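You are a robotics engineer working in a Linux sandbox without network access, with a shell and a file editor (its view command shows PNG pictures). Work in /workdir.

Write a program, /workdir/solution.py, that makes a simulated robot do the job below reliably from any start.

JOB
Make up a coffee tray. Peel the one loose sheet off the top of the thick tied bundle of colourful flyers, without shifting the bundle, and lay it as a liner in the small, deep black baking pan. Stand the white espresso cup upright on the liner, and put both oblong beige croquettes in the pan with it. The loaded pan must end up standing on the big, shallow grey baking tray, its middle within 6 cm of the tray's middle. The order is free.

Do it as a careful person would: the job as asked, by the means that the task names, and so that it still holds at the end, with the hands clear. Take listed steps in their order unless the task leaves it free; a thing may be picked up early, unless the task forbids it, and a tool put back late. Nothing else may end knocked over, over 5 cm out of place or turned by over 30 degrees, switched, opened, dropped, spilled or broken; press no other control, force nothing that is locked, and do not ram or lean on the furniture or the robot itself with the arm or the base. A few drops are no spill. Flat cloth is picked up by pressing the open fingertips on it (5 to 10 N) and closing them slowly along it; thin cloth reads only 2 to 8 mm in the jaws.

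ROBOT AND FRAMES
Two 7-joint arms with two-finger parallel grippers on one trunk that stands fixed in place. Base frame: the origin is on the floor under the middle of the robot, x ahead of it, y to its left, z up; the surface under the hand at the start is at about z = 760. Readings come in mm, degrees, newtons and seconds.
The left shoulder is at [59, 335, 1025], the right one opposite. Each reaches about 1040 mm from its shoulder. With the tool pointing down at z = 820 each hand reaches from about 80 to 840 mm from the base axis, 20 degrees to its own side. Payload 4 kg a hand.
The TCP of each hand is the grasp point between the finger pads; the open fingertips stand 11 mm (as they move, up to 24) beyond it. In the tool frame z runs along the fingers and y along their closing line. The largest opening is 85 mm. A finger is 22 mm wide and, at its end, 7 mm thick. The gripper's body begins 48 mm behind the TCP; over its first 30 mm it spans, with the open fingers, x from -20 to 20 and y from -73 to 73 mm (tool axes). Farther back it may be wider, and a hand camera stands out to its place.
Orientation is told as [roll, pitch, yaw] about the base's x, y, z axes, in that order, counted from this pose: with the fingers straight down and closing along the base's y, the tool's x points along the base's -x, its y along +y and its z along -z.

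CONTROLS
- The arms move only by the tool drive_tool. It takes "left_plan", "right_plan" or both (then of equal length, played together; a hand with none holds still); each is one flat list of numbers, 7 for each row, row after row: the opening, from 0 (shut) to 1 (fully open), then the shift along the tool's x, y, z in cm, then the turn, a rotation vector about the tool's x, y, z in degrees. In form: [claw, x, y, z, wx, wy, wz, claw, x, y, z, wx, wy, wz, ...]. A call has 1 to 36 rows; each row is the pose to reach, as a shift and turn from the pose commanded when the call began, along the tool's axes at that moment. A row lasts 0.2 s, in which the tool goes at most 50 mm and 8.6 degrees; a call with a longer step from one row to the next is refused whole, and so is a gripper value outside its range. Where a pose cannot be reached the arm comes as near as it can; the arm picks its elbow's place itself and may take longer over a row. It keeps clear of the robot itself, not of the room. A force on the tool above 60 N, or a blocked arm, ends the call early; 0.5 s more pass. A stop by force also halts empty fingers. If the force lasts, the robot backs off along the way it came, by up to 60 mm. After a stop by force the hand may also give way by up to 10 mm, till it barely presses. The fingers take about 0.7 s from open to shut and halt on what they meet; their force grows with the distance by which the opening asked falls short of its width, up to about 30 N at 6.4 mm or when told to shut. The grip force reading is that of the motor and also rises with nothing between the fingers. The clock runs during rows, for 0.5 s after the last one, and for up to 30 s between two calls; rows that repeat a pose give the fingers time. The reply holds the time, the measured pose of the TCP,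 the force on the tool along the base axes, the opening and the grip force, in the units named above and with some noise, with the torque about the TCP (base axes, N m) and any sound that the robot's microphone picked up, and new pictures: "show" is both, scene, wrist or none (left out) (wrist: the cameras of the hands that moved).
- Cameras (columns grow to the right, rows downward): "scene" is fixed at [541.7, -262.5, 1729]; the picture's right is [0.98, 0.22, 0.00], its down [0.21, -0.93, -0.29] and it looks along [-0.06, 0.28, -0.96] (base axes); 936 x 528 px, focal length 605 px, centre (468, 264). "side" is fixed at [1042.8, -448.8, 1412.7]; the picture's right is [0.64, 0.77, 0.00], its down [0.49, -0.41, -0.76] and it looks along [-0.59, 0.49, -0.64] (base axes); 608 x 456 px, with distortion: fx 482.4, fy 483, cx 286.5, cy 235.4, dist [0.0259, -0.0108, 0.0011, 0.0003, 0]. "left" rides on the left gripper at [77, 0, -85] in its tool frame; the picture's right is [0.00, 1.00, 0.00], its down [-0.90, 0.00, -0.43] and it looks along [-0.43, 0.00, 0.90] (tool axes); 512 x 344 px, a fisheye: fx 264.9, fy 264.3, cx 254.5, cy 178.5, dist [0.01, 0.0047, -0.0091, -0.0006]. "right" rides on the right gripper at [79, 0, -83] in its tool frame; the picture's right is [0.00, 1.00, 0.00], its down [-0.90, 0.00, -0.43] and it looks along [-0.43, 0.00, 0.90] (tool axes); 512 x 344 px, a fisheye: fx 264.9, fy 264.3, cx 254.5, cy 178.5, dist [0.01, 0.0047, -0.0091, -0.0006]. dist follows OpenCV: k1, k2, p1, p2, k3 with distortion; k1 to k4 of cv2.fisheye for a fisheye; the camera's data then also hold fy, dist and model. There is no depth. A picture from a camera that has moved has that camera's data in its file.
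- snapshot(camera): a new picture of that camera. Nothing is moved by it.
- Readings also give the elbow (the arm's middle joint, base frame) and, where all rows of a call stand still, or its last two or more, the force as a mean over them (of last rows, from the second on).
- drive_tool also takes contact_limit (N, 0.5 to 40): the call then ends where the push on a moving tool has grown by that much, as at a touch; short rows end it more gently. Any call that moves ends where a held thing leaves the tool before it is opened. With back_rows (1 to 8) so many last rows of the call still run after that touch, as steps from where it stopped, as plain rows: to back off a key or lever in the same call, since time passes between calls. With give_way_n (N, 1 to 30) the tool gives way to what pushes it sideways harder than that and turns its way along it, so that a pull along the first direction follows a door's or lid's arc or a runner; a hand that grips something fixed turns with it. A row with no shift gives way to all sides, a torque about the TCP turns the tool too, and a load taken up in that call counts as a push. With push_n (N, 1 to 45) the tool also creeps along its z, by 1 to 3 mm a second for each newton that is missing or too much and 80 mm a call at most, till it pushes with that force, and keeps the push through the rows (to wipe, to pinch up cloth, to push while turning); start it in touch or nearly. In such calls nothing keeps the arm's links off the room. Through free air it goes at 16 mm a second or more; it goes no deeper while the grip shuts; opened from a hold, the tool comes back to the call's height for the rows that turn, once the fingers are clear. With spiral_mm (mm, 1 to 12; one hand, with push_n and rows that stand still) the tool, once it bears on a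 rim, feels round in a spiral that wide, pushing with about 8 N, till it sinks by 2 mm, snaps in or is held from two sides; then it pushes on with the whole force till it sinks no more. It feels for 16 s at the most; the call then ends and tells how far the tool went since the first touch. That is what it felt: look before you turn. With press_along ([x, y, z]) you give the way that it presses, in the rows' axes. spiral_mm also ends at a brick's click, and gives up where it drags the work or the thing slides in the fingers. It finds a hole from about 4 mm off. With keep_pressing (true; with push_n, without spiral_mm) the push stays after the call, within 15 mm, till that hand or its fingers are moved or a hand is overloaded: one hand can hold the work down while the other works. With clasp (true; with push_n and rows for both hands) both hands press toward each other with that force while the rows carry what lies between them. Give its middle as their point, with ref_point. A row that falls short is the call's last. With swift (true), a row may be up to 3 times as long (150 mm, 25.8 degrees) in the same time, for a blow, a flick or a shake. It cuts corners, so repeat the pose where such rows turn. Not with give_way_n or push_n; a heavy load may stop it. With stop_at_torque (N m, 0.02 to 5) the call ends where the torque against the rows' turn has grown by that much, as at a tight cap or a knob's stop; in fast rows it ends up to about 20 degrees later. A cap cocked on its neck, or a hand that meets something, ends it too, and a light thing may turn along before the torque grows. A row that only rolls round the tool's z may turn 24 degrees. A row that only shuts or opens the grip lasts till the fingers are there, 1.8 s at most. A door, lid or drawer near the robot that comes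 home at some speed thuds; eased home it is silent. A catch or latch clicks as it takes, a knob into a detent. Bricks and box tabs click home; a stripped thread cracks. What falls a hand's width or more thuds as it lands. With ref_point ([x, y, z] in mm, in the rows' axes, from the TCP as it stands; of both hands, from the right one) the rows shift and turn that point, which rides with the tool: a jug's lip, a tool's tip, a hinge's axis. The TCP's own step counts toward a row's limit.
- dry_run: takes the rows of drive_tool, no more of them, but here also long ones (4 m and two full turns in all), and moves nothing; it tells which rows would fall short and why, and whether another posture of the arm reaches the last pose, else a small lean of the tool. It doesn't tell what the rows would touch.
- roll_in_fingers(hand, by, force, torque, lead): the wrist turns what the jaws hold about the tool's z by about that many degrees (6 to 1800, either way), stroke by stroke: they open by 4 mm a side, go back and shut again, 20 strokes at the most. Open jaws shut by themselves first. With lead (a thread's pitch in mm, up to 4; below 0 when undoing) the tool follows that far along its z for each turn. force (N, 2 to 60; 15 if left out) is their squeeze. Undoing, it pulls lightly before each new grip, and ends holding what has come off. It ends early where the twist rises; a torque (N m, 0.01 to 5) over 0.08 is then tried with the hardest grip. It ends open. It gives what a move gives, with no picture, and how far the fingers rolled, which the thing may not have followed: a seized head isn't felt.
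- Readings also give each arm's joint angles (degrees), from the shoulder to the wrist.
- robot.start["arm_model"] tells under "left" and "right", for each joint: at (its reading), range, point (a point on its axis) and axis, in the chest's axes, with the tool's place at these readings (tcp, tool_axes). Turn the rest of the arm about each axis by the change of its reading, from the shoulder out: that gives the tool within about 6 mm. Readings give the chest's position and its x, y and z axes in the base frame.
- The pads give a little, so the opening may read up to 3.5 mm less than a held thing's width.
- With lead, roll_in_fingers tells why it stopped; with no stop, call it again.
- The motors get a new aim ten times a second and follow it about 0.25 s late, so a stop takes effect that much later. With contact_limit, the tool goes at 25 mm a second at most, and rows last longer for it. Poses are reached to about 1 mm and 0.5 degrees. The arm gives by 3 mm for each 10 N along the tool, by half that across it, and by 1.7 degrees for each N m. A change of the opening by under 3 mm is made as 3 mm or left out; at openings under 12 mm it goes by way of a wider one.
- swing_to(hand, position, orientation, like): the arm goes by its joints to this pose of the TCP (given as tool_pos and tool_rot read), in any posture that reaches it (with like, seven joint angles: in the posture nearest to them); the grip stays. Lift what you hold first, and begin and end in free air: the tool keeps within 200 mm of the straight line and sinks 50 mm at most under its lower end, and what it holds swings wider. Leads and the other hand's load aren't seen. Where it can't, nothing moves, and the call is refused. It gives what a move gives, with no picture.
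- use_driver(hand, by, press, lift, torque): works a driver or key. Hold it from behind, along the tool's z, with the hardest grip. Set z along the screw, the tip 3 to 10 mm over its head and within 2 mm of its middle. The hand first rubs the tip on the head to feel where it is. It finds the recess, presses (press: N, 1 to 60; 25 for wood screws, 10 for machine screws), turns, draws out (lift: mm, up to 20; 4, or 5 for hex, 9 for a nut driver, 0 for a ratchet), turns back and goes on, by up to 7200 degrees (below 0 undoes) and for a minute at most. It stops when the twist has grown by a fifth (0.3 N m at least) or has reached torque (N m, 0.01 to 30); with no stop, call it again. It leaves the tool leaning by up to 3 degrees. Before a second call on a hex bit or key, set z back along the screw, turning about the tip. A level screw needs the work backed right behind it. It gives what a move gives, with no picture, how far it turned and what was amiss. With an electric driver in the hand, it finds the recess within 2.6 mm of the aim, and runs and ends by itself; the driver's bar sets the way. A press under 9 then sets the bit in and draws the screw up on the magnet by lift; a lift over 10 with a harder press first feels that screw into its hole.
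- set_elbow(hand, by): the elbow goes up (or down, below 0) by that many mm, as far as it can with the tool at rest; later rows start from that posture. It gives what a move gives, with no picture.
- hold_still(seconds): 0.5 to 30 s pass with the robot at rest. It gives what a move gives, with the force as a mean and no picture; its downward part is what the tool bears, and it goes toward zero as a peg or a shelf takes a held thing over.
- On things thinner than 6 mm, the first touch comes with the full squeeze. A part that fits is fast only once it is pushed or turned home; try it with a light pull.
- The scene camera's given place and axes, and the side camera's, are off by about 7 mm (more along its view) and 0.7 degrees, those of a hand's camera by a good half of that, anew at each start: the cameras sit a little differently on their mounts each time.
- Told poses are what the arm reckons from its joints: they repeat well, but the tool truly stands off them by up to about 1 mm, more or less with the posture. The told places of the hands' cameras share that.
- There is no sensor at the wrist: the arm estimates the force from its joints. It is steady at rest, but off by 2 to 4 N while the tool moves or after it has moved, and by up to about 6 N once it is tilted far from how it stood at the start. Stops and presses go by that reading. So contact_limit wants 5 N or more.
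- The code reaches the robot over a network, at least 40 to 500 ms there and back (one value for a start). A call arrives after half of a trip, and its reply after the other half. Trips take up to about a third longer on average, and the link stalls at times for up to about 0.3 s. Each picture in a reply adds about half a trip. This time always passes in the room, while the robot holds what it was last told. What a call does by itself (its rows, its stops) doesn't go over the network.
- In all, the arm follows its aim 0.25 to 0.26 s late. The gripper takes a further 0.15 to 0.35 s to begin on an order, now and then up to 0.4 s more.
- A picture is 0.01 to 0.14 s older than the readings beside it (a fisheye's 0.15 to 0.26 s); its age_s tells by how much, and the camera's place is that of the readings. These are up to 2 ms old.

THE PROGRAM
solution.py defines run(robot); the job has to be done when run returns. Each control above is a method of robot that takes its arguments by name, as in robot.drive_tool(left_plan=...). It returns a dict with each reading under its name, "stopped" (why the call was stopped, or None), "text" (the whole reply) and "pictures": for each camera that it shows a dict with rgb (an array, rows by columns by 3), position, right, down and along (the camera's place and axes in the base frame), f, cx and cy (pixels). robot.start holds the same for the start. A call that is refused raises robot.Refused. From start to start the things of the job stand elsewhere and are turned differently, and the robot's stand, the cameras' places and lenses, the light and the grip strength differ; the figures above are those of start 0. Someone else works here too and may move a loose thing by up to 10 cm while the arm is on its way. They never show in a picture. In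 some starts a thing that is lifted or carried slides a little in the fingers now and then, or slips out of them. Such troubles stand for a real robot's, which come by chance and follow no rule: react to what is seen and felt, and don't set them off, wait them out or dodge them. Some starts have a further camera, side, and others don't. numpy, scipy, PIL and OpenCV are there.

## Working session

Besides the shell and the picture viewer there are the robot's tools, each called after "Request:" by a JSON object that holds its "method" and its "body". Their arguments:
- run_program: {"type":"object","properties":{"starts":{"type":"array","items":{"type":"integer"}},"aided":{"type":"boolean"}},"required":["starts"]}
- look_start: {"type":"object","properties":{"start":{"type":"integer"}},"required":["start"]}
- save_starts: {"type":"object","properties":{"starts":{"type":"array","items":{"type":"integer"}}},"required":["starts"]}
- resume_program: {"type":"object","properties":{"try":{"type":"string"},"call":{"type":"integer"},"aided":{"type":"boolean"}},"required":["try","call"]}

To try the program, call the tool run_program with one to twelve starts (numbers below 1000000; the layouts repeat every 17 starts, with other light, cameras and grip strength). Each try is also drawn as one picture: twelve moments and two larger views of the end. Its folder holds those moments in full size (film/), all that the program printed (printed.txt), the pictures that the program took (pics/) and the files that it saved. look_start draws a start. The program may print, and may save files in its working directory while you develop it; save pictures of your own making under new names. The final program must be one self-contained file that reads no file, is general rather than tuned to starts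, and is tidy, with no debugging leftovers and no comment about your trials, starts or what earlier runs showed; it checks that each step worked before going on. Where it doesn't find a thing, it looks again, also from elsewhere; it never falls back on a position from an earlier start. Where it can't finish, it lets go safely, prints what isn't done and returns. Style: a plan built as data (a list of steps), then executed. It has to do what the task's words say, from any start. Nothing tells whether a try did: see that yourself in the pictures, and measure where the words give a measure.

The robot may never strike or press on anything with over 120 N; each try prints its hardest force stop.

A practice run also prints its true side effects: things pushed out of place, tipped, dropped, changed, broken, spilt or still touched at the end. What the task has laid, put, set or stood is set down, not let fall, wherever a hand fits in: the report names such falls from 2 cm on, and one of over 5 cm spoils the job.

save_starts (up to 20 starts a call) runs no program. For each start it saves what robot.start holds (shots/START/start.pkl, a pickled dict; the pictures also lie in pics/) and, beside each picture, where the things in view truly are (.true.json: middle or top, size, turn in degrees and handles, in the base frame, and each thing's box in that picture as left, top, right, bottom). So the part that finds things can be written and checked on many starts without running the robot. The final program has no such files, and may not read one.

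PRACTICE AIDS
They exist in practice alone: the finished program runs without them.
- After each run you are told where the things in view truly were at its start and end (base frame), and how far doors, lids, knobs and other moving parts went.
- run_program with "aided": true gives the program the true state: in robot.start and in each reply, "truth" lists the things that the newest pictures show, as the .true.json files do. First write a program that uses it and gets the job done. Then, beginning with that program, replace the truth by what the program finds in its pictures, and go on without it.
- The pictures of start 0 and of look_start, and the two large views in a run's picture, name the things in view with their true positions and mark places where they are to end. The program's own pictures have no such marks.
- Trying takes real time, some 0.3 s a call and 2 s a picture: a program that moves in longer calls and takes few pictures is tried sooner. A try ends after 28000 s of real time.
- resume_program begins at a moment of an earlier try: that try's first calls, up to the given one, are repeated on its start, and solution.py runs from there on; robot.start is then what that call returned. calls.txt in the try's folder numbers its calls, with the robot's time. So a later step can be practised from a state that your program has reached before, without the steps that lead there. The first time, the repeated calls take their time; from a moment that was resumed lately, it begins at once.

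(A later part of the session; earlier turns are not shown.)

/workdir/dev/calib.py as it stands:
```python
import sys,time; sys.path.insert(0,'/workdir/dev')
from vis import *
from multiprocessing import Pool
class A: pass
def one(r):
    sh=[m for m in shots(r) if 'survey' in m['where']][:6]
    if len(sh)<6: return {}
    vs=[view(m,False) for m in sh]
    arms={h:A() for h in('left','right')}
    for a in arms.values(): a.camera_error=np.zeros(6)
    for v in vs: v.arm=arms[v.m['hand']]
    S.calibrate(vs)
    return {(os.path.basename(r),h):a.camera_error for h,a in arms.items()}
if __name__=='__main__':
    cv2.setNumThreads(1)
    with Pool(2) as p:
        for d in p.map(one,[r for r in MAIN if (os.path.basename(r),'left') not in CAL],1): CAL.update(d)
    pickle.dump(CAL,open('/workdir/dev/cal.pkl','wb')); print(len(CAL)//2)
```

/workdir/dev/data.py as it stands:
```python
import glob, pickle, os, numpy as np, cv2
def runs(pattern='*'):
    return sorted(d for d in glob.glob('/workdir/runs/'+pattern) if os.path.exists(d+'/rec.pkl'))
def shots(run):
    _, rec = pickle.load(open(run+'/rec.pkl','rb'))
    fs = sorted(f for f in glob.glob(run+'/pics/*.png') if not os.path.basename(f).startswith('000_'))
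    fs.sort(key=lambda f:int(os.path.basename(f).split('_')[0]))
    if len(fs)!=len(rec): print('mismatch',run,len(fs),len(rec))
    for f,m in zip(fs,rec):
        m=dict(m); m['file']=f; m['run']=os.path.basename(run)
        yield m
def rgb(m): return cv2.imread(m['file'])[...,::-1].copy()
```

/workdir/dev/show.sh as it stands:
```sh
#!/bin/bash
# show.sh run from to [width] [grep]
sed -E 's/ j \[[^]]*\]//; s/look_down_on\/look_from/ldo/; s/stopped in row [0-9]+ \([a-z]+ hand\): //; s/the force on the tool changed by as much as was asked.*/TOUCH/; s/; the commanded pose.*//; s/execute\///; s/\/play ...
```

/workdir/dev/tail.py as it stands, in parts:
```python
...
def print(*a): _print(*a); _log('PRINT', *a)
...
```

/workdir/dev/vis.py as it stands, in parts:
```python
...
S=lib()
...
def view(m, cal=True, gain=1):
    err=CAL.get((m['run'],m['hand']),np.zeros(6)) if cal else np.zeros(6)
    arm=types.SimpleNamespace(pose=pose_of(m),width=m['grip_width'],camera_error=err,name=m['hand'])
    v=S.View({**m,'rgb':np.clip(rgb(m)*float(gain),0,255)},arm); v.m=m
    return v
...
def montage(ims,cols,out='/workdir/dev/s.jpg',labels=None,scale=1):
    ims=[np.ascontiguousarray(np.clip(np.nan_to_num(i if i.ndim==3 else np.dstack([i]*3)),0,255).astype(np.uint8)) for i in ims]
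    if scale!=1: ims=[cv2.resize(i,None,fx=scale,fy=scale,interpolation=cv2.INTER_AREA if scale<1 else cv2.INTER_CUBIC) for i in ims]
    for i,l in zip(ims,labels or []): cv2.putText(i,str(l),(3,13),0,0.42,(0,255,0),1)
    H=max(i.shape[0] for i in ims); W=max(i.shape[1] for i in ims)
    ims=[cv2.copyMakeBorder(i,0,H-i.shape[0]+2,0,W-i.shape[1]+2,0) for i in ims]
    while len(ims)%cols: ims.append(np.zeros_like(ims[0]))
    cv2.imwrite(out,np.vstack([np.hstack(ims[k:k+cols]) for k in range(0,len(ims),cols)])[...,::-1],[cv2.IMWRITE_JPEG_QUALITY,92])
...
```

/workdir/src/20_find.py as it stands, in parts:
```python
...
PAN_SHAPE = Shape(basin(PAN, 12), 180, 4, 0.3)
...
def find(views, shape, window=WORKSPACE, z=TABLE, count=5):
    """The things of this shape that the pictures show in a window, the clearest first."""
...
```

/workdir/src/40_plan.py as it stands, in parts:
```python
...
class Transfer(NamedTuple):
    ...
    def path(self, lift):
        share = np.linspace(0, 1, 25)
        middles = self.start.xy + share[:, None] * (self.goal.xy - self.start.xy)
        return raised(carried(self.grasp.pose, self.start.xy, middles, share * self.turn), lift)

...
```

View /workdir/runs/030_start108/film.png

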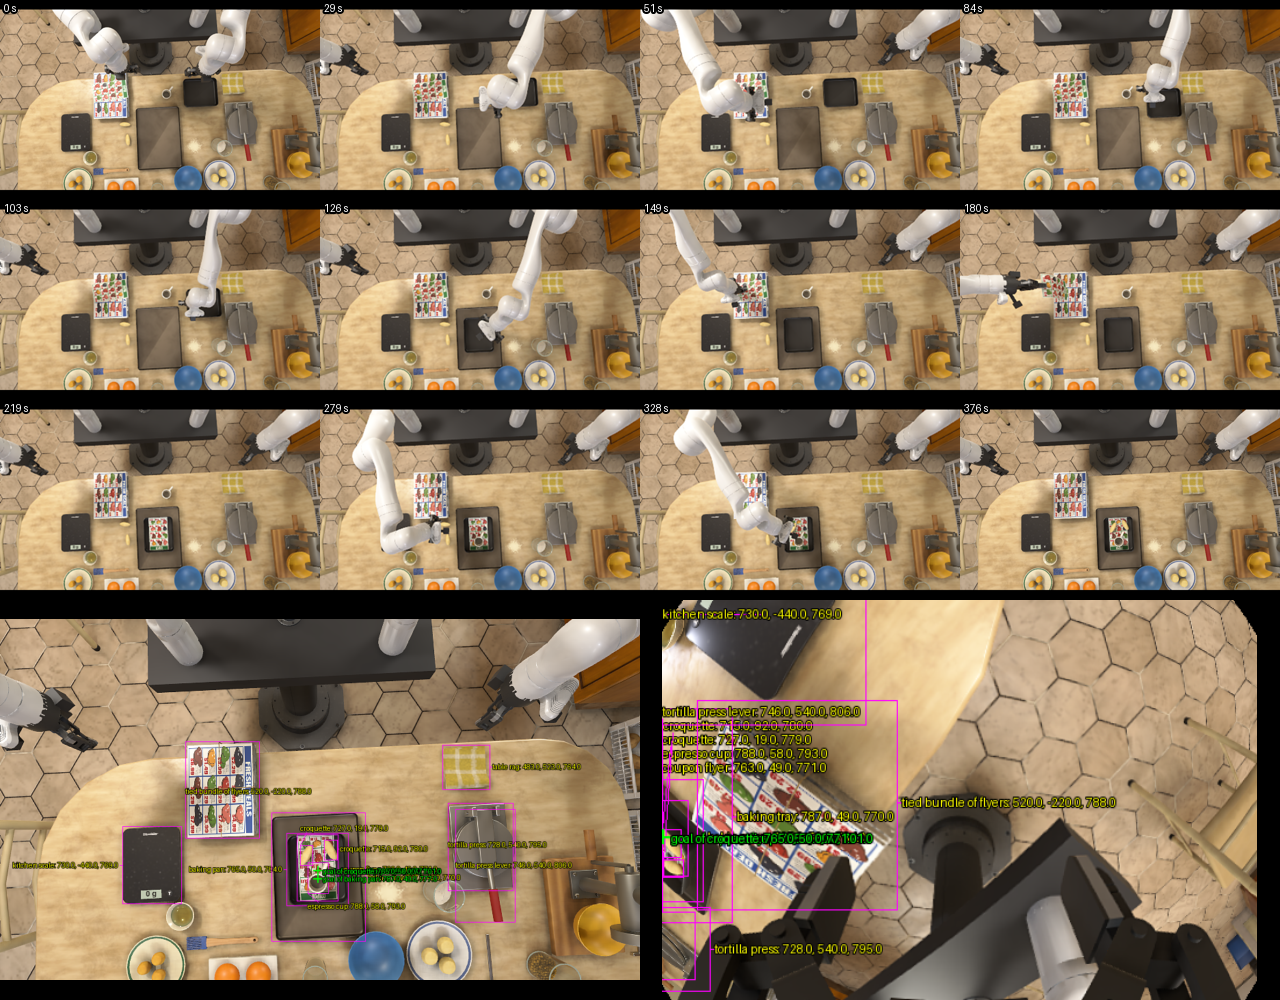

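Request:
{"method": "run_program", "body": {"starts": [112,113,114,115,116,117,118,119,120,121,122,123], "aided": false}}

```text
start 112: the program ran to its end; ended at 338 s after 168 calls; force stops 0; side effects: none; picture: runs/031_start112/film.png
truly, at the start (base frame, mm): coupon flyer middle [450.0, -270.0, 816.0], its own corners [[406.0, -375.0, 816.0], [515.0, -364.0, 816.0], [494.0, -165.0, 816.0], [385.0, -176.0, 816.0]], 100% lying open; baking pan middle [471.0, 296.0, 780.0], turned 93.0 degrees; espresso cup middle [474.0, -85.0, 785.0], turned -9.0 degrees; croquette middle [663.0, -341.0, 771.0], turned -110.0 degrees; croquette middle [706.0, -201.0, 773.0], turned -112.0 degrees; baking tray middle [737.0, -1.0, 770.0], turned 0.0 degrees; tied bundle of flyers middle [470.0, -270.0, 788.0], turned 0.0 degrees; table rag middle [433.0, 473.0, 764.0], its own corners [[370.0, 536.0, 761.0], [369.0, 529.0, 762.0], [373.0, 529.0, 764.0], [381.0, 534.0, 765.0]], 29% lying open; flour canister middle [800.0, 350.0, 815.0], turned 90.0 degrees; kitchen scale middle [680.0, -490.0, 769.0], turned 90.0 degrees; tortilla press lever middle [696.0, 490.0, 806.0], turned to -0.0 degrees (shut 0.0, open 105.0); tortilla press middle [678.0, 490.0, 795.0], turned 90.0 degrees; kitchen scale tare button middle [766.0, -435.0, 779.0], slid to -0.0 (shut 0.0, open 2.0); oil dish middle [830.0, -400.0, 778.0], turned -90.0 degrees
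truly, at the end (base frame, mm): coupon flyer middle [714.0, -1.0, 771.0], its own corners [[619.0, 54.0, 790.0], [619.0, -56.0, 791.0], [813.0, -56.0, 768.0], [813.0, 54.0, 768.0]], 100% lying open; baking pan middle [716.0, 0.0, 784.0], turned -90.0 degrees; espresso cup middle [763.0, 14.0, 793.0], turned 64.0 degrees; croquette middle [676.0, 39.0, 779.0], turned -178.0 degrees; croquette middle [677.0, -31.0, 781.0], turned -103.0 degrees; baking tray middle [737.0, -1.0, 770.0], turned 0.0 degrees; table rag middle [433.0, 473.0, 764.0], its own corners [[370.0, 536.0, 761.0], [369.0, 529.0, 762.0], [373.0, 529.0, 764.0], [381.0, 534.0, 765.0]], 29% lying open; tied bundle of flyers middle [470.0, -270.0, 788.0], turned 0.0 degrees; tortilla press lever middle [696.0, 490.0, 806.0], turned to -0.0 degrees (shut 0.0, open 105.0); tortilla press middle [678.0, 490.0, 795.0], turned 90.0 degrees; kitchen scale middle [680.0, -490.0, 769.0], turned 90.0 degrees
truly, parts that move: tortilla press lever turns from 0 (shut) to 105 (open) degrees: -0 at the start, -0 to -0 on the way, -0 at the end; kitchen scale tare button slides from 0 (shut) to 2 (open) mm: -0 at the start, -0 to -0 on the way, -0 at the end; citrus press lever turns from 0 (shut) to 105 (open) degrees: -0 at the start, -0 to -0 on the way, -0 at the end
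put the pan on the tray: left arm: stopped in row 5 (left hand): the held thing left the tool; the commanded pose is now the measured one

start 113: the program ran to its end; ended at 340 s after 171 calls; force stops 0; side effects: none; picture: runs/031_start113/film.png
truly, at the start (base frame, mm): coupon flyer middle [450.0, -220.0, 816.0], its own corners [[406.0, -325.0, 816.0], [515.0, -314.0, 816.0], [494.0, -115.0, 816.0], [385.0, -126.0, 816.0]], 100% lying open; baking pan middle [527.0, 325.0, 780.0], turned 79.0 degrees; espresso cup middle [501.0, -34.0, 785.0], turned 91.0 degrees; croquette middle [754.0, -295.0, 771.0], turned 82.0 degrees; croquette middle [681.0, -166.0, 773.0], turned -43.0 degrees; baking tray middle [737.0, 50.0, 770.0], turned 0.0 degrees; tied bundle of flyers middle [470.0, -220.0, 788.0], turned 0.0 degrees; flour canister middle [800.0, 400.0, 815.0], turned 90.0 degrees; tortilla press lever middle [696.0, 540.0, 806.0], turned to -0.0 degrees (shut 0.0, open 105.0); table rag middle [433.0, 523.0, 764.0], its own corners [[370.0, 586.0, 761.0], [369.0, 579.0, 762.0], [373.0, 580.0, 764.0], [381.0, 584.0, 765.0]], 29% lying open; tortilla press middle [678.0, 540.0, 795.0], turned 90.0 degrees
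truly, at the end (base frame, mm): coupon flyer middle [715.0, 48.0, 771.0], its own corners [[621.0, 103.0, 789.0], [620.0, -7.0, 787.0], [814.0, -8.0, 768.0], [814.0, 102.0, 768.0]], 100% lying open; baking pan middle [717.0, 49.0, 784.0], turned -90.0 degrees; espresso cup middle [755.0, 68.0, 793.0], turned 92.0 degrees; croquette middle [679.0, 79.0, 779.0], turned 28.0 degrees; croquette middle [675.0, 15.0, 780.0], turned -30.0 degrees; baking tray middle [737.0, 50.0, 770.0], turned 0.0 degrees; table rag middle [433.0, 523.0, 764.0], its own corners [[370.0, 586.0, 761.0], [369.0, 579.0, 762.0], [373.0, 580.0, 764.0], [381.0, 584.0, 765.0]], 29% lying open; tied bundle of flyers middle [470.0, -220.0, 788.0], turned 0.0 degrees; tortilla press lever middle [696.0, 540.0, 806.0], turned to -0.0 degrees (shut 0.0, open 105.0); tortilla press middle [678.0, 540.0, 795.0], turned 90.0 degrees; kitchen scale middle [680.0, -440.0, 769.0], turned 90.0 degrees
truly, parts that move: tortilla press lever turns from 0 (shut) to 105 (open) degrees: -0 at the start, -0 to -0 on the way, -0 at the end; kitchen scale tare button slides from 0 (shut) to 2 (open) mm: -0 at the start, -0 to -0 on the way, -0 at the end; citrus press lever turns from 0 (shut) to 105 (open) degrees: -0 at the start, -0 to -0 on the way, -0 at the end
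put the pan on the tray: left arm: stopped in row 22 (left hand): the held thing left the tool; the commanded pose is now the measured one

start 114: the program ran to its end; ended at 299 s after 148 calls; force stops 0; side effects: none; picture: runs/031_start114/film.png
truly, at the start (base frame, mm): coupon flyer middle [400.0, -270.0, 816.0], its own corners [[356.0, -375.0, 816.0], [465.0, -364.0, 816.0], [444.0, -165.0, 816.0], [335.0, -176.0, 816.0]], 100% lying open; baking pan middle [387.0, 155.0, 780.0], turned 90.0 degrees; espresso cup middle [415.0, -24.0, 785.0], turned 106.0 degrees; croquette middle [667.0, -208.0, 771.0], turned -73.0 degrees; croquette middle [689.0, -351.0, 773.0], turned 119.0 degrees; baking tray middle [687.0, -1.0, 770.0], turned 0.0 degrees; tied bundle of flyers middle [420.0, -270.0, 788.0], turned 0.0 degrees; flour canister middle [750.0, 350.0, 815.0], turned 90.0 degrees; tortilla press lever middle [646.0, 490.0, 806.0], turned to -0.0 degrees (shut 0.0, open 105.0); table rag middle [383.0, 473.0, 764.0], its own corners [[320.0, 536.0, 761.0], [319.0, 529.0, 762.0], [323.0, 530.0, 764.0], [331.0, 534.0, 765.0]], 29% lying open; kitchen scale middle [630.0, -490.0, 769.0], turned 90.0 degrees; tortilla press middle [628.0, 490.0, 795.0], turned 90.0 degrees; kitchen scale tare button middle [716.0, -435.0, 779.0], slid to -0.0 (shut 0.0, open 2.0); oil dish middle [780.0, -400.0, 778.0], turned -90.0 degrees
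truly, at the end (base frame, mm): coupon flyer middle [661.0, -1.0, 771.0], its own corners [[566.0, 54.0, 789.0], [566.0, -56.0, 790.0], [760.0, -57.0, 768.0], [760.0, 53.0, 768.0]], 100% lying open; baking pan middle [663.0, 1.0, 784.0], turned 90.0 degrees; espresso cup middle [693.0, 16.0, 793.0], turned 120.0 degrees; croquette middle [620.0, 38.0, 779.0], turned -137.0 degrees; croquette middle [626.0, -25.0, 780.0], turned 135.0 degrees; baking tray middle [687.0, -1.0, 770.0], turned 0.0 degrees; table rag middle [383.0, 473.0, 764.0], its own corners [[320.0, 536.0, 761.0], [319.0, 529.0, 762.0], [323.0, 530.0, 764.0], [331.0, 534.0, 765.0]], 29% lying open; tied bundle of flyers middle [420.0, -270.0, 788.0], turned 0.0 degrees; tortilla press lever middle [646.0, 490.0, 806.0], turned to -0.0 degrees (shut 0.0, open 105.0); tortilla press middle [628.0, 490.0, 795.0], turned 90.0 degrees; kitchen scale middle [630.0, -490.0, 769.0], turned 90.0 degrees; kitchen scale tare button middle [716.0, -435.0, 779.0], slid to -0.0 (shut 0.0, open 2.0); corn mill crank middle [649.0, 770.0, 850.0], turned to -0.0 degrees (shut 0.0, open 360.0); flour canister middle [750.0, 350.0, 815.0], turned 90.0 degrees
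truly, parts that move: tortilla press lever turns from 0 (shut) to 105 (open) degrees: -0 at the start, -0 to -0 on the way, -0 at the end; kitchen scale tare button slides from 0 (shut) to 2 (open) mm: -0 at the start, -0 to -0 on the way, -0 at the end; corn mill crank turns from 0 (shut) to 360 (open) degrees: -0 at the start, -0 to -0 on the way, -0 at the end; citrus press lever turns from 0 (shut) to 105 (open) degrees: -0 at the start, -0 to -0 on the way, -0 at the end

start 115: the program ran to its end; ended at 355 s after 152 calls; force stops 0; side effects: none; picture: runs/031_start115/film.png
truly, at the start (base frame, mm): coupon flyer middle [400.0, -220.0, 816.0], its own corners [[356.0, -325.0, 816.0], [465.0, -314.0, 816.0], [444.0, -115.0, 816.0], [335.0, -126.0, 816.0]], 100% lying open; baking pan middle [410.0, 240.0, 780.0], turned 0.0 degrees; espresso cup middle [426.0, 4.0, 785.0], turned 103.0 degrees; croquette middle [627.0, -140.0, 771.0], turned -101.0 degrees; croquette middle [721.0, -241.0, 773.0], turned -94.0 degrees; baking tray middle [687.0, 49.0, 770.0], turned 0.0 degrees; tied bundle of flyers middle [420.0, -220.0, 788.0], turned 0.0 degrees; kitchen scale middle [630.0, -440.0, 769.0], turned 90.0 degrees; kitchen scale tare button middle [716.0, -385.0, 779.0], slid to -0.0 (shut 0.0, open 2.0); oil dish middle [780.0, -350.0, 778.0], turned -90.0 degrees; table rag middle [383.0, 523.0, 764.0], its own corners [[320.0, 586.0, 761.0], [319.0, 579.0, 762.0], [323.0, 580.0, 764.0], [331.0, 584.0, 765.0]], 29% lying open; flour canister middle [750.0, 400.0, 815.0], turned 90.0 degrees; tortilla press lever middle [646.0, 540.0, 806.0], turned to -0.0 degrees (shut 0.0, open 105.0); tortilla press middle [628.0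, 540.0, 795.0], turned 90.0 degrees; pastry brush middle [865.0, -240.0, 766.0], turned -90.0 degrees
truly, at the end (base frame, mm): coupon flyer middle [665.0, 51.0, 771.0], its own corners [[571.0, 105.0, 791.0], [571.0, -5.0, 789.0], [764.0, -4.0, 768.0], [764.0, 106.0, 768.0]], 100% lying open; baking pan middle [668.0, 51.0, 784.0], turned 90.0 degrees; espresso cup middle [701.0, 69.0, 793.0], turned 102.0 degrees; croquette middle [637.0, 90.0, 779.0], turned 166.0 degrees; croquette middle [623.0, 24.0, 780.0], turned -102.0 degrees; baking tray middle [687.0, 49.0, 770.0], turned 0.0 degrees; table rag middle [383.0, 523.0, 764.0], its own corners [[320.0, 586.0, 761.0], [319.0, 579.0, 762.0], [323.0, 580.0, 764.0], [331.0, 584.0, 765.0]], 29% lying open; tortilla press lever middle [646.0, 540.0, 806.0], turned to -0.0 degrees (shut 0.0, open 105.0); tortilla press middle [628.0, 540.0, 795.0], turned 90.0 degrees; kitchen scale middle [630.0, -440.0, 769.0], turned 90.0 degrees; tied bundle of flyers middle [420.0, -220.0, 788.0], turned 0.0 degrees; kitchen scale tare button middle [716.0, -385.0, 779.0], slid to -0.0 (shut 0.0, open 2.0); flour canister middle [750.0, 400.0, 815.0], turned 90.0 degrees
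truly, parts that move: kitchen scale tare button slides from 0 (shut) to 2 (open) mm: -0 at the start, -0 to -0 on the way, -0 at the end; tortilla press lever turns from 0 (shut) to 105 (open) degrees: -0 at the start, -0 to -0 on the way, -0 at the end; citrus press lever turns from 0 (shut) to 105 (open) degrees: -0 at the start, -0 to -0 on the way, -0 at the end

start 116: the program ran to its end; ended at 601 s after 262 calls; force stops 0; side effects: baking tray was pushed out of place; sifting bowl was pushed out of place; picture: runs/031_start116/film.png
truly, at the start (base frame, mm): coupon flyer middle [400.0, -270.0, 816.0], its own corners [[356.0, -375.0, 816.0], [465.0, -364.0, 816.0], [444.0, -165.0, 816.0], [335.0, -176.0, 816.0]], 100% lying open; baking pan middle [452.0, 268.0, 780.0], turned 62.0 degrees; espresso cup middle [372.0, -61.0, 785.0], turned -117.0 degrees; croquette middle [642.0, -345.0, 771.0], turned -23.0 degrees; croquette middle [627.0, -223.0, 773.0], turned -74.0 degrees; baking tray middle [687.0, -1.0, 770.0], turned 0.0 degrees; tied bundle of flyers middle [420.0, -270.0, 788.0], turned 0.0 degrees; flour canister middle [750.0, 350.0, 815.0], turned 90.0 degrees; table rag middle [383.0, 473.0, 764.0], its own corners [[320.0, 536.0, 761.0], [319.0, 529.0, 762.0], [323.0, 530.0, 764.0], [331.0, 534.0, 765.0]], 29% lying open; tortilla press lever middle [646.0, 490.0, 806.0], turned to -0.0 degrees (shut 0.0, open 105.0); tortilla press middle [628.0, 490.0, 795.0], turned 90.0 degrees
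truly, at the end (base frame, mm): coupon flyer middle [725.0, -3.0, 772.0], its own corners [[632.0, 55.0, 793.0], [628.0, -55.0, 792.0], [822.0, -62.0, 768.0], [826.0, 48.0, 768.0]], 100% lying open; baking pan middle [726.0, -17.0, 784.0], turned 88.0 degrees; espresso cup middle [584.0, -144.0, 789.0], turned -114.0 degrees; croquette middle [642.0, -345.0, 771.0], turned -23.0 degrees; croquette middle [627.0, -223.0, 773.0], turned -74.0 degrees; baking tray middle [652.0, -55.0, 770.0], turned -2.0 degrees; table rag middle [383.0, 473.0, 764.0], its own corners [[320.0, 536.0, 761.0], [319.0, 529.0, 762.0], [323.0, 530.0, 764.0], [331.0, 534.0, 765.0]], 29% lying open; tied bundle of flyers middle [418.0, -277.0, 788.0], turned -2.0 degrees; tortilla press lever middle [646.0, 490.0, 806.0], turned to -0.0 degrees (shut 0.0, open 105.0); tortilla press middle [628.0, 490.0, 795.0], turned 90.0 degrees; kitchen scale middle [630.0, -490.0, 769.0], turned 90.0 degrees; kitchen scale tare button middle [716.0, -435.0, 779.0], slid to -0.0 (shut 0.0, open 2.0); corn mill crank middle [649.0, 770.0, 850.0], turned to -0.0 degrees (shut 0.0, open 360.0); flour canister middle [750.0, 350.0, 815.0], turned 90.0 degrees
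truly, parts that move: tortilla press lever turns from 0 (shut) to 105 (open) degrees: -0 at the start, -0 to -0 on the way, -0 at the end; corn mill crank turns from 0 (shut) to 360 (open) degrees: -0 at the start, -0 to -0 on the way, -0 at the end; kitchen scale tare button slides from 0 (shut) to 2 (open) mm: -0 at the start, -0 to -0 on the way, -0 at the end; citrus press lever turns from 0 (shut) to 105 (open) degrees: -0 at the start, -0 to -0 on the way, -0 at the end; flour sifter crank turns from 0 (shut) to 360 (open) degrees: 0 at the start, 0 to 0 on the way, 0 at the end
put the pan on the tray: right arm: stopped in row 9 (right hand): the held thing left the tool; the commanded pose is now the measured one
put the pan on the tray: the pan met something on its way down
put the pan on the tray: right arm: stopped in row 24 (right hand): the held thing left the tool; the commanded pose is now the measured one
not done: put the pan on the tray
not done: stand the cup on the liner
not done: put the first croquette in the pan
not done: put the second croquette in the pan

start 117: the program ran to its end; ended at 296 s after 140 calls; force stops 0; side effects: none; picture: runs/031_start117/film.png
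truly, at the start (base frame, mm): coupon flyer middle [400.0, -170.0, 816.0], its own corners [[356.0, -275.0, 816.0], [465.0, -264.0, 816.0], [444.0, -65.0, 816.0], [335.0, -76.0, 816.0]], 100% lying open; baking pan middle [531.0, 364.0, 780.0], turned 17.0 degrees; espresso cup middle [385.0, 80.0, 785.0], turned -114.0 degrees; croquette middle [755.0, -196.0, 771.0], turned 170.0 degrees; croquette middle [644.0, -85.0, 773.0], turned 179.0 degrees; baking tray middle [687.0, 99.0, 770.0], turned 0.0 degrees; tied bundle of flyers middle [420.0, -170.0, 788.0], turned 0.0 degrees; table rag middle [383.0, 573.0, 764.0], its own corners [[320.0, 636.0, 761.0], [319.0, 629.0, 762.0], [323.0, 630.0, 764.0], [331.0, 634.0, 765.0]], 29% lying open; flour canister middle [750.0, 450.0, 815.0], turned 90.0 degrees; tortilla press lever middle [646.0, 590.0, 806.0], turned to -0.0 degrees (shut 0.0, open 105.0); tortilla press middle [628.0, 590.0, 795.0], turned 90.0 degrees; kitchen scale middle [630.0, -390.0, 769.0], turned 90.0 degrees; kitchen scale tare button middle [716.0, -335.0, 779.0], slid to -0.0 (shut 0.0, open 2.0)
truly, at the end (base frame, mm): coupon flyer middle [666.0, 103.0, 771.0], its own corners [[571.0, 158.0, 789.0], [572.0, 48.0, 791.0], [765.0, 48.0, 768.0], [765.0, 158.0, 768.0]], 96% lying open; baking pan middle [669.0, 101.0, 784.0], turned 90.0 degrees; espresso cup middle [702.0, 90.0, 793.0], turned -120.0 degrees; croquette middle [626.0, 71.0, 779.0], turned 163.0 degrees; croquette middle [627.0, 131.0, 781.0], turned -164.0 degrees; baking tray middle [687.0, 99.0, 770.0], turned 0.0 degrees; table rag middle [383.0, 573.0, 764.0], its own corners [[320.0, 636.0, 761.0], [319.0, 629.0, 762.0], [323.0, 630.0, 764.0], [331.0, 634.0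, 765.0]], 29% lying open; tortilla press lever middle [646.0, 590.0, 806.0], turned to -0.0 degrees (shut 0.0, open 105.0); kitchen scale middle [630.0, -390.0, 769.0], turned 90.0 degrees; tortilla press middle [628.0, 590.0, 795.0], turned 90.0 degrees; tied bundle of flyers middle [420.0, -170.0, 788.0], turned 0.0 degrees; flour canister middle [750.0, 450.0, 815.0], turned 90.0 degrees; kitchen scale tare button middle [716.0, -335.0, 779.0], slid to -0.0 (shut 0.0, open 2.0)
truly, parts that move: tortilla press lever turns from 0 (shut) to 105 (open) degrees: -0 at the start, -0 to -0 on the way, -0 at the end; kitchen scale tare button slides from 0 (shut) to 2 (open) mm: -0 at the start, -0 to -0 on the way, -0 at the end; citrus press lever turns from 0 (shut) to 105 (open) degrees: -0 at the start, -0 to -0 on the way, -0 at the end

start 118: the program ran to its end; ended at 310 s after 152 calls; force stops 0; side effects: none; picture: runs/031_start118/film.png
truly, at the start (base frame, mm): coupon flyer middle [450.0, -270.0, 816.0], its own corners [[406.0, -375.0, 816.0], [515.0, -364.0, 816.0], [494.0, -165.0, 816.0], [385.0, -176.0, 816.0]], 100% lying open; baking pan middle [460.0, 190.0, 780.0], turned 0.0 degrees; espresso cup middle [457.0, 7.0, 785.0], turned -173.0 degrees; croquette middle [507.0, -436.0, 771.0], turned -19.0 degrees; croquette middle [756.0, -235.0, 773.0], turned -71.0 degrees; baking tray middle [707.0, 40.0, 770.0], turned -94.0 degrees; tied bundle of flyers middle [470.0, -270.0, 788.0], turned 0.0 degrees; kitchen scale middle [680.0, -490.0, 769.0], turned 90.0 degrees; table rag middle [433.0, 473.0, 764.0], its own corners [[370.0, 536.0, 761.0], [369.0, 529.0, 762.0], [373.0, 530.0, 764.0], [381.0,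 534.0, 765.0]], 29% lying open; flour canister middle [800.0, 350.0, 815.0], turned 90.0 degrees; kitchen scale tare button middle [766.0, -435.0, 779.0], slid to -0.0 (shut 0.0, open 2.0); tortilla press lever middle [696.0, 490.0, 806.0], turned to -0.0 degrees (shut 0.0, open 105.0); tortilla press middle [678.0, 490.0, 795.0], turned 90.0 degrees; oil dish middle [830.0, -400.0, 778.0], turned -90.0 degrees
truly, at the end (base frame, mm): coupon flyer middle [695.0, 38.0, 771.0], its own corners [[603.0, 98.0, 790.0], [597.0, -12.0, 789.0], [791.0, -23.0, 768.0], [797.0, 87.0, 768.0]], 100% lying open; baking pan middle [697.0, 39.0, 784.0], turned 87.0 degrees; espresso cup middle [719.0, 30.0, 793.0], turned -168.0 degrees; croquette middle [659.0, 69.0, 779.0], turned -36.0 degrees; croquette middle [646.0, 0.0, 781.0], turned -18.0 degrees; baking tray middle [707.0, 40.0, 770.0], turned -94.0 degrees; table rag middle [433.0, 473.0, 764.0], its own corners [[370.0, 536.0, 761.0], [369.0, 529.0, 762.0], [373.0, 530.0, 764.0], [381.0, 534.0, 765.0]], 29% lying open; tied bundle of flyers middle [470.0, -270.0, 788.0], turned 0.0 degrees; tortilla press lever middle [696.0, 490.0, 806.0], turned to -0.0 degrees (shut 0.0, open 105.0); tortilla press middle [678.0, 490.0, 795.0], turned 90.0 degrees; kitchen scale middle [680.0, -490.0, 769.0], turned 90.0 degrees
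truly, parts that move: kitchen scale tare button slides from 0 (shut) to 2 (open) mm: -0 at the start, -0 to -0 on the way, -0 at the end; tortilla press lever turns from 0 (shut) to 105 (open) degrees: -0 at the start, -0 to -0 on the way, -0 at the end; citrus press lever turns from 0 (shut) to 105 (open) degrees: -0 at the start, -0 to -0 on the way, -0 at the end

start 119: the program ran to its end; ended at 283 s after 138 calls; force stops 0; side effects: none; picture: runs/031_start119/film.png
truly, at the start (base frame, mm): coupon flyer middle [450.0, -270.0, 816.0], its own corners [[406.0, -375.0, 816.0], [515.0, -364.0, 816.0], [494.0, -165.0, 816.0], [385.0, -176.0, 816.0]], 100% lying open; baking pan middle [428.0, 153.0, 780.0], turned -92.0 degrees; espresso cup middle [484.0, -81.0, 785.0], turned -168.0 degrees; croquette middle [722.0, -239.0, 771.0], turned 177.0 degrees; croquette middle [752.0, -171.0, 773.0], turned -9.0 degrees; baking tray middle [719.0, 87.0, 770.0], turned -97.0 degrees; tied bundle of flyers middle [470.0, -270.0, 788.0], turned 0.0 degrees; table rag middle [433.0, 473.0, 764.0], its own corners [[370.0, 536.0, 761.0], [369.0, 529.0, 762.0], [373.0, 529.0, 764.0], [381.0, 534.0, 765.0]], 29% lying open; tortilla press lever middle [696.0, 490.0, 806.0], turned to -0.0 degrees (shut 0.0, open 105.0); flour canister middle [800.0, 350.0, 815.0], turned 90.0 degrees; tortilla press middle [678.0, 490.0, 795.0], turned 90.0 degrees; kitchen scale middle [680.0, -490.0, 769.0], turned 90.0 degrees; kitchen scale tare button middle [766.0, -435.0, 779.0], slid to -0.0 (shut 0.0, open 2.0)
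truly, at the end (base frame, mm): coupon flyer middle [709.0, 87.0, 771.0], its own corners [[621.0, 152.0, 791.0], [609.0, 43.0, 791.0], [801.0, 21.0, 768.0], [813.0, 131.0, 768.0]], 100% lying open; baking pan middle [711.0, 88.0, 784.0], turned -96.0 degrees; espresso cup middle [733.0, 84.0, 793.0], turned 174.0 degrees; croquette middle [676.0, 132.0, 779.0], turned 172.0 degrees; croquette middle [668.0, 52.0, 781.0], turned 7.0 degrees; baking tray middle [719.0, 87.0, 770.0], turned -97.0 degrees; table rag middle [433.0, 473.0, 764.0], its own corners [[370.0, 536.0, 761.0], [369.0, 529.0, 762.0], [373.0, 529.0, 764.0], [381.0, 534.0, 765.0]], 29% lying open; tied bundle of flyers middle [470.0, -270.0, 788.0], turned 0.0 degrees; tortilla press lever middle [696.0, 490.0, 806.0], turned to -0.0 degrees (shut 0.0, open 105.0); tortilla press middle [678.0, 490.0, 795.0], turned 90.0 degrees; kitchen scale middle [680.0, -490.0, 769.0], turned 90.0 degrees
truly, parts that move: tortilla press lever turns from 0 (shut) to 105 (open) degrees: -0 at the start, -0 to -0 on the way, -0 at the end; kitchen scale tare button slides from 0 (shut) to 2 (open) mm: -0 at the start, -0 to -0 on the way, -0 at the end; citrus press lever turns from 0 (shut) to 105 (open) degrees: -0 at the start, -0 to -0 on the way, -0 at the end

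start 120: the program ran to its end; ended at 647 s after 286 calls; force stops 0; side effects: baking tray was pushed out of place; sifting bowl was pushed out of place; picture: runs/031_start120/film.png
truly, at the start (base frame, mm): coupon flyer middle [450.0, -220.0, 816.0], its own corners [[406.0, -325.0, 816.0], [515.0, -314.0, 816.0], [494.0, -115.0, 816.0], [385.0, -126.0, 816.0]], 100% lying open; baking pan middle [444.0, 181.0, 780.0], turned -175.0 degrees; espresso cup middle [460.0, -29.0, 785.0], turned 171.0 degrees; croquette middle [662.0, -226.0, 771.0], turned 119.0 degrees; croquette middle [743.0, -150.0, 773.0], turned 5.0 degrees; baking tray middle [737.0, 50.0, 770.0], turned 0.0 degrees; tied bundle of flyers middle [470.0, -220.0, 788.0], turned 0.0 degrees; kitchen scale middle [680.0, -440.0, 769.0], turned 90.0 degrees; kitchen scale tare button middle [766.0, -385.0, 779.0], slid to -0.0 (shut 0.0, open 2.0); oil dish middle [830.0, -350.0, 778.0], turned -90.0 degrees
truly, at the end (base frame, mm): coupon flyer middle [886.0, 106.0, 773.0], its own corners [[785.0, 148.0, 794.0], [800.0, 39.0, 796.0], [991.0, 65.0, 768.0], [977.0, 174.0, 768.0]], 100% lying open; baking pan middle [888.0, 106.0, 784.0], turned -82.0 degrees; espresso cup middle [748.0, 61.0, 788.0], turned 163.0 degrees; croquette middle [662.0, -226.0, 771.0], turned 119.0 degrees; croquette middle [743.0, -150.0, 773.0], turned 5.0 degrees; baking tray middle [821.0, 76.0, 770.0], turned 1.0 degrees; table rag middle [433.0, 523.0, 764.0], its own corners [[370.0, 586.0, 761.0], [369.0, 579.0, 762.0], [373.0, 580.0, 764.0], [381.0, 584.0, 765.0]], 29% lying open; tied bundle of flyers middle [470.0, -220.0, 788.0], turned 0.0 degrees; tortilla press lever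 middle [696.0, 540.0, 806.0], turned to -0.0 degrees (shut 0.0, open 105.0); tortilla press middle [678.0, 540.0, 795.0], turned 90.0 degrees; kitchen scale middle [680.0, -440.0, 769.0], turned 90.0 degrees
truly, parts that move: kitchen scale tare button slides from 0 (shut) to 2 (open) mm: -0 at the start, -0 to -0 on the way, -0 at the end; tortilla press lever turns from 0 (shut) to 105 (open) degrees: -0 at the start, -0 to -0 on the way, -0 at the end; citrus press lever turns from 0 (shut) to 105 (open) degrees: -0 at the start, -0 to -0 on the way, -0 at the end
put the pan on the tray: left arm: stopped in row 5 (left hand): the held thing left the tool; the commanded pose is now the measured one
put the pan on the tray: no grasp is within reach
put the pan on the tray: no grasp is within reach
put the pan on the tray: no grasp is within reach
not done: put the pan on the tray
not done: stand the cup on the liner
not done: put the first croquette in the pan
not done: put the second croquette in the pan

start 121: the program ran to its end; ended at 348 s after 151 calls; force stops 0; side effects: none; picture: runs/031_start121/film.png
truly, at the start (base frame, mm): coupon flyer middle [500.0, -220.0, 816.0], its own corners [[456.0, -325.0, 816.0], [565.0, -314.0, 816.0], [544.0, -115.0, 816.0], [435.0, -126.0, 816.0]], 100% lying open; baking pan middle [486.0, 315.0, 780.0], turned -162.0 degrees; espresso cup middle [540.0, 96.0, 785.0], turned 68.0 degrees; croquette middle [716.0, -293.0, 771.0], turned -144.0 degrees; croquette middle [810.0, -117.0, 773.0], turned 18.0 degrees; baking tray middle [787.0, 49.0, 770.0], turned 0.0 degrees; table rag middle [483.0, 523.0, 764.0], its own corners [[420.0, 586.0, 761.0], [419.0, 579.0, 762.0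], [423.0, 579.0, 764.0], [431.0, 584.0, 765.0]], 29% lying open; tied bundle of flyers middle [520.0, -220.0, 788.0], turned 0.0 degrees; tortilla press lever middle [746.0, 540.0, 806.0], turned to -0.0 degrees (shut 0.0, open 105.0); tortilla press middle [728.0, 540.0, 795.0], turned 90.0 degrees; flour canister middle [850.0, 400.0, 815.0], turned 90.0 degrees
truly, at the end (base frame, mm): coupon flyer middle [765.0, 48.0, 770.0], its own corners [[670.0, 102.0, 788.0], [671.0, -8.0, 788.0], [864.0, -7.0, 768.0], [864.0, 103.0, 768.0]], 100% lying open; baking pan middle [767.0, 50.0, 784.0], turned -90.0 degrees; espresso cup middle [794.0, 60.0, 793.0], turned 150.0 degrees; croquette middle [716.0, 88.0, 779.0], turned -152.0 degrees; croquette middle [723.0, 14.0, 780.0], turned -16.0 degrees; baking tray middle [787.0, 49.0, 770.0], turned 0.0 degrees; table rag middle [483.0, 523.0, 764.0], its own corners [[420.0, 586.0, 761.0], [419.0, 579.0, 762.0], [423.0, 579.0, 764.0], [431.0, 584.0, 765.0]], 29% lying open; tied bundle of flyers middle [520.0, -220.0, 788.0], turned 0.0 degrees; tortilla press middle [728.0, 540.0, 795.0], turned 90.0 degrees; tortilla press lever middle [746.0, 540.0, 806.0], turned to -0.0 degrees (shut 0.0, open 105.0); kitchen scale middle [730.0, -440.0, 769.0], turned 90.0 degrees
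truly, parts that move: tortilla press lever turns from 0 (shut) to 105 (open) degrees: -0 at the start, -0 to -0 on the way, -0 at the end; kitchen scale tare button slides from 0 (shut) to 2 (open) mm: -0 at the start, -0 to -0 on the way, -0 at the end; citrus press lever turns from 0 (shut) to 105 (open) degrees: -0 at the start, -0 to -0 on the way, -0 at the end

start 122: the program ran to its end; ended at 285 s after 136 calls; force stops 0; side effects: none; picture: runs/031_start122/film.png
truly, at the start (base frame, mm): coupon flyer middle [450.0, -270.0, 816.0], its own corners [[406.0, -375.0, 816.0], [515.0, -364.0, 816.0], [494.0, -165.0, 816.0], [385.0, -176.0, 816.0]], 100% lying open; baking pan middle [474.0, 270.0, 780.0], turned 100.0 degrees; espresso cup middle [461.0, 77.0, 785.0], turned -112.0 degrees; croquette middle [660.0, -350.0, 771.0], turned -2.0 degrees; croquette middle [713.0, -213.0, 773.0], turned 134.0 degrees; baking tray middle [737.0, -1.0, 770.0], turned 0.0 degrees; tied bundle of flyers middle [470.0, -270.0, 788.0], turned 0.0 degrees; table rag middle [433.0, 473.0, 764.0], its own corners [[370.0, 536.0, 761.0], [369.0, 529.0, 762.0], [373.0, 529.0, 764.0], [381.0, 534.0, 765.0]], 29% lying open; tortilla press lever middle [696.0, 490.0, 806.0], turned to -0.0 degrees (shut 0.0, open 105.0); tortilla press middle [678.0, 490.0, 795.0], turned 90.0 degrees; kitchen scale middle [680.0, -490.0, 769.0], turned 90.0 degrees; flour canister middle [800.0, 350.0, 815.0], turned 90.0 degrees; kitchen scale tare button middle [766.0, -435.0, 779.0], slid to -0.0 (shut 0.0, open 2.0)
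truly, at the end (base frame, mm): coupon flyer middle [716.0, 0.0, 771.0], its own corners [[622.0, 57.0, 788.0], [621.0, -52.0, 790.0], [814.0, -57.0, 768.0], [815.0, 53.0, 768.0]], 100% lying open; baking pan middle [718.0, -2.0, 784.0], turned 90.0 degrees; espresso cup middle [768.0, -19.0, 793.0], turned -61.0 degrees; croquette middle [680.0, -33.0, 779.0], turned -2.0 degrees; croquette middle [677.0, 27.0, 781.0], turned -165.0 degrees; baking tray middle [737.0, -1.0, 770.0], turned 0.0 degrees; table rag middle [433.0, 473.0, 764.0], its own corners [[370.0, 536.0, 761.0], [369.0, 529.0, 762.0], [373.0, 529.0, 764.0], [381.0, 534.0, 765.0]], 29% lying open; tied bundle of flyers middle [470.0, -270.0, 788.0], turned 0.0 degrees; tortilla press lever middle [696.0, 490.0, 806.0], turned to -0.0 degrees (shut 0.0, open 105.0); tortilla press middle [678.0, 490.0, 795.0], turned 90.0 degrees; kitchen scale middle [680.0, -490.0, 769.0], turned 90.0 degrees
truly, parts that move: tortilla press lever turns from 0 (shut) to 105 (open) degrees: -0 at the start, -0 to -0 on the way, -0 at the end; kitchen scale tare button slides from 0 (shut) to 2 (open) mm: -0 at the start, -0 to -0 on the way, -0 at the end; citrus press lever turns from 0 (shut) to 105 (open) degrees: -0 at the start, -0 to -0 on the way, -0 at the end

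start 123: the program ran to its end; ended at 276 s after 136 calls; force stops 0; side effects: none; picture: runs/031_start123/film.png
truly, at the start (base frame, mm): coupon flyer middle [500.0, -270.0, 816.0], its own corners [[456.0, -375.0, 816.0], [565.0, -364.0, 816.0], [544.0, -165.0, 816.0], [435.0, -176.0, 816.0]], 100% lying open; baking pan middle [494.0, 258.0, 780.0], turned 9.0 degrees; espresso cup middle [499.0, -45.0, 785.0], turned 63.0 degrees; croquette middle [571.0, -437.0, 771.0], turned -157.0 degrees; croquette middle [743.0, -188.0, 773.0], turned 152.0 degrees; baking tray middle [787.0, -1.0, 770.0], turned 0.0 degrees; tied bundle of flyers middle [520.0, -270.0, 788.0], turned 0.0 degrees; table rag middle [483.0, 473.0, 764.0], its own corners [[420.0, 536.0, 761.0], [419.0, 529.0, 762.0], [423.0, 529.0, 764.0], [431.0, 534.0, 765.0]], 29% lying open; tortilla press lever middle [746.0, 490.0, 806.0], turned to -0.0 degrees (shut 0.0, open 105.0); tortilla press middle [728.0, 490.0, 795.0], turned 90.0 degrees; flour canister middle [850.0, 350.0, 815.0], turned 90.0 degrees; kitchen scale middle [730.0, -490.0, 769.0], turned 90.0 degrees
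truly, at the end (base frame, mm): coupon flyer middle [765.0, -2.0, 771.0], its own corners [[670.0, 53.0, 789.0], [670.0, -57.0, 789.0], [864.0, -57.0, 768.0], [864.0, 53.0, 768.0]], 100% lying open; baking pan middle [767.0, -2.0, 784.0], turned -90.0 degrees; espresso cup middle [816.0, 13.0, 793.0], turned 61.0 degrees; croquette middle [725.0, -31.0, 779.0], turned 161.0 degrees; croquette middle [725.0, 32.0, 780.0], turned -165.0 degrees; baking tray middle [787.0, -1.0, 770.0], turned 0.0 degrees; table rag middle [483.0, 473.0, 764.0], its own corners [[420.0, 536.0, 761.0], [419.0, 529.0, 762.0], [423.0, 529.0, 764.0], [431.0, 534.0, 765.0]], 29% lying open; tied bundle of flyers middle [520.0, -270.0, 788.0], turned 0.0 degrees; tortilla press middle [728.0, 490.0, 795.0], turned 90.0 degrees; tortilla press lever middle [746.0, 490.0, 806.0], turned to -0.0 degrees (shut 0.0, open 105.0); kitchen scale middle [730.0, -490.0, 769.0], turned 90.0 degrees
truly, parts that move: tortilla press lever turns from 0 (shut) to 105 (open) degrees: -0 at the start, -0 to -0 on the way, -0 at the end; kitchen scale tare button slides from 0 (shut) to 2 (open) mm: -0 at the start, -0 to -0 on the way, -0 at the end; citrus press lever turns from 0 (shut) to 105 (open) degrees: -0 at the start, -0 to -0 on the way, -0 at the end
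```

```bash
cd /workdir; for r in 031_start116 031_start120; do echo "== $r"; dev/show.sh $r 0 400 190 | grep -A14 "CUP/move/pick/grip" | head -18; done
```

```text
== 031_start116
98 224.6 R CUP/move/pick/grip [426, -68, 797] [0, 8, -114] F [2.4, -1.0, 0.4] w 52.1 25.4  
99 228.5 R CUP/move/go [704, -6, 832] [0, 8, -120] F [-0.4, 0.2, 1.4] w 52.5 25.9  
100 230.4 R CUP/move/set_down/touch_down/feel_to [705, -6, 828] [0, 8, -120] F [0.4, -0.3, 0.8] w 52.5 26.1 TOUCH
101 232.1 R CUP/move/set_down/grip [705, -7, 828] [0, 8, -120] F [1.9, 0.7, 2.0] w 66.7 0.1  
102 234.2 R CUP/move/set_down/go [704, -4, 909] [0, 8, -120] F [1.5, -1.2, 0.4] w 66.7 0.1  
106 PIC right CUP/inspect/close/look
109 PIC right CUP/inspect/close/look
    follow tray [686,-2 y-0 s0.98] -> [758,1 y1 s0.93]
    follow pan [665,-4 y-0 s0.73] -> [668,-22 y91 s0.42]
    follow cup [669,-62 y151 s0.00] -> [708,4 y241 s0.97]
    find croquette
110 252.2 R PAN/move/approach/travel [585, -22, 935] [0, 10, 91] F [2.3, 1.2, 0.8] w 84.8 0.1  
111 253.7 R PAN/move/approach/travel/go [585, -22, 907] [0, 10, 91] F [2.0, -1.5, 1.4] w 84.8 0.1  
113 PIC right PAN/move/approach/look
    follow pan [668,-22 y-89 s0.42] -> [662,-27 y-89 s0.57]
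== 031_start120
85 203.7 L CUP/move/pick/grip [477, -32, 796] [0, 12, 171] F [-0.1, 1.0, 0.2] w 51.8 35.6  
86 207.5 L CUP/move/go [755, 48, 832] [0, 12, 165] F [-5.1, -0.1, -0.7] w 52.5 36.4  
87 209.3 L CUP/move/set_down/touch_down/feel_to [757, 48, 828] [0, 12, 165] F [-2.0, 0.0, 0.3] w 52.5 35.8 TOUCH
88 210.8 L CUP/move/set_down/grip [757, 48, 828] [0, 12, 165] F [-1.2, 0.0, 0.2] w 67.5 0.1  
89 212.8 L CUP/move/set_down/go [756, 47, 908] [0, 12, 165] F [-0.5, 0.3, -1.9] w 67.5 0.0  
93 PIC left CUP/inspect/close/look
96 PIC left CUP/inspect/close/look
    follow tray [738,48 y0 s0.97] -> [819,68 y3 s0.94]
    follow pan [718,47 y0 s0.68] -> [729,43 y93 s0.45]
    follow cup [731,3 y78 s0.00] -> [758,46 y165 s0.96]
    find croquette
97 225.3 L PAN/move/approach/travel [730, -56, 935] [0, 20, -177] F [-0.6, 0.8, 0.6] w 85.1 0.0  
98 226.7 L PAN/move/approach/travel/go [730, -56, 907] [0, 20, -177] F [-0.4, 0.9, 0.2] w 85.1 0.0  
100 PIC left PAN/move/approach/look
    follow pan [729,43 y-87 s0.45] -> [756,19 y2 s0.51]
```

```bash
cd /workdir; export OMP_NUM_THREADS=1 OPENBLAS_NUM_THREADS=1; python3 dev/calib.py; python3 - <<'EOF'
import sys,warnings; sys.path.insert(0,'dev'); warnings.simplefilter('ignore')
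from vis import *
ims=[]
for r,ns in (('031_start116',(106,109)),('031_start120',(93,96))):
    vs=[view(m) for m in shots('/workdir/runs/'+r) if m['n'] in ns]
    ims+=[v.rgb for v in vs]
    print(r,[(t.xy.round(),round(t.yaw),round(t.score,2)) for t in S.find(vs,S.PAN_SHAPE._replace(least_score=0.1),z=763.6,count=8)])
montage(ims,2,scale=0.9)
EOF
```

```text
90
031_start116 [(array([805.,  33.]), 1, np.float64(0.43)), (array([668., -22.]), 91, np.float64(0.42)), (array([683., -38.]), 1, np.float64(0.4)), (array([682.,  32.]), 181, np.float64(0.4)), (array([667.,  17.]), 91, np.float64(0.31)), (array([812., -35.]), 2, np.float64(0.29)), (array([834.,  32.]), 2, np.float64(0.25))]
031_start120 [(array([889.,  99.]), 9, np.float64(0.76)), (array([910., 102.]), 10, np.float64(0.56)), (array([943., 108.]), 10, np.float64(0.52)), (array([729.,  43.]), 93, np.float64(0.45)), (array([841.,  91.]), 9, np.float64(0.44)), (array([745.,  28.]), 3, np.float64(0.43)), (array([742., 106.]), 3, np.float64(0.35)), (array([699.,  25.]), 4, np.float64(0.3))]
```

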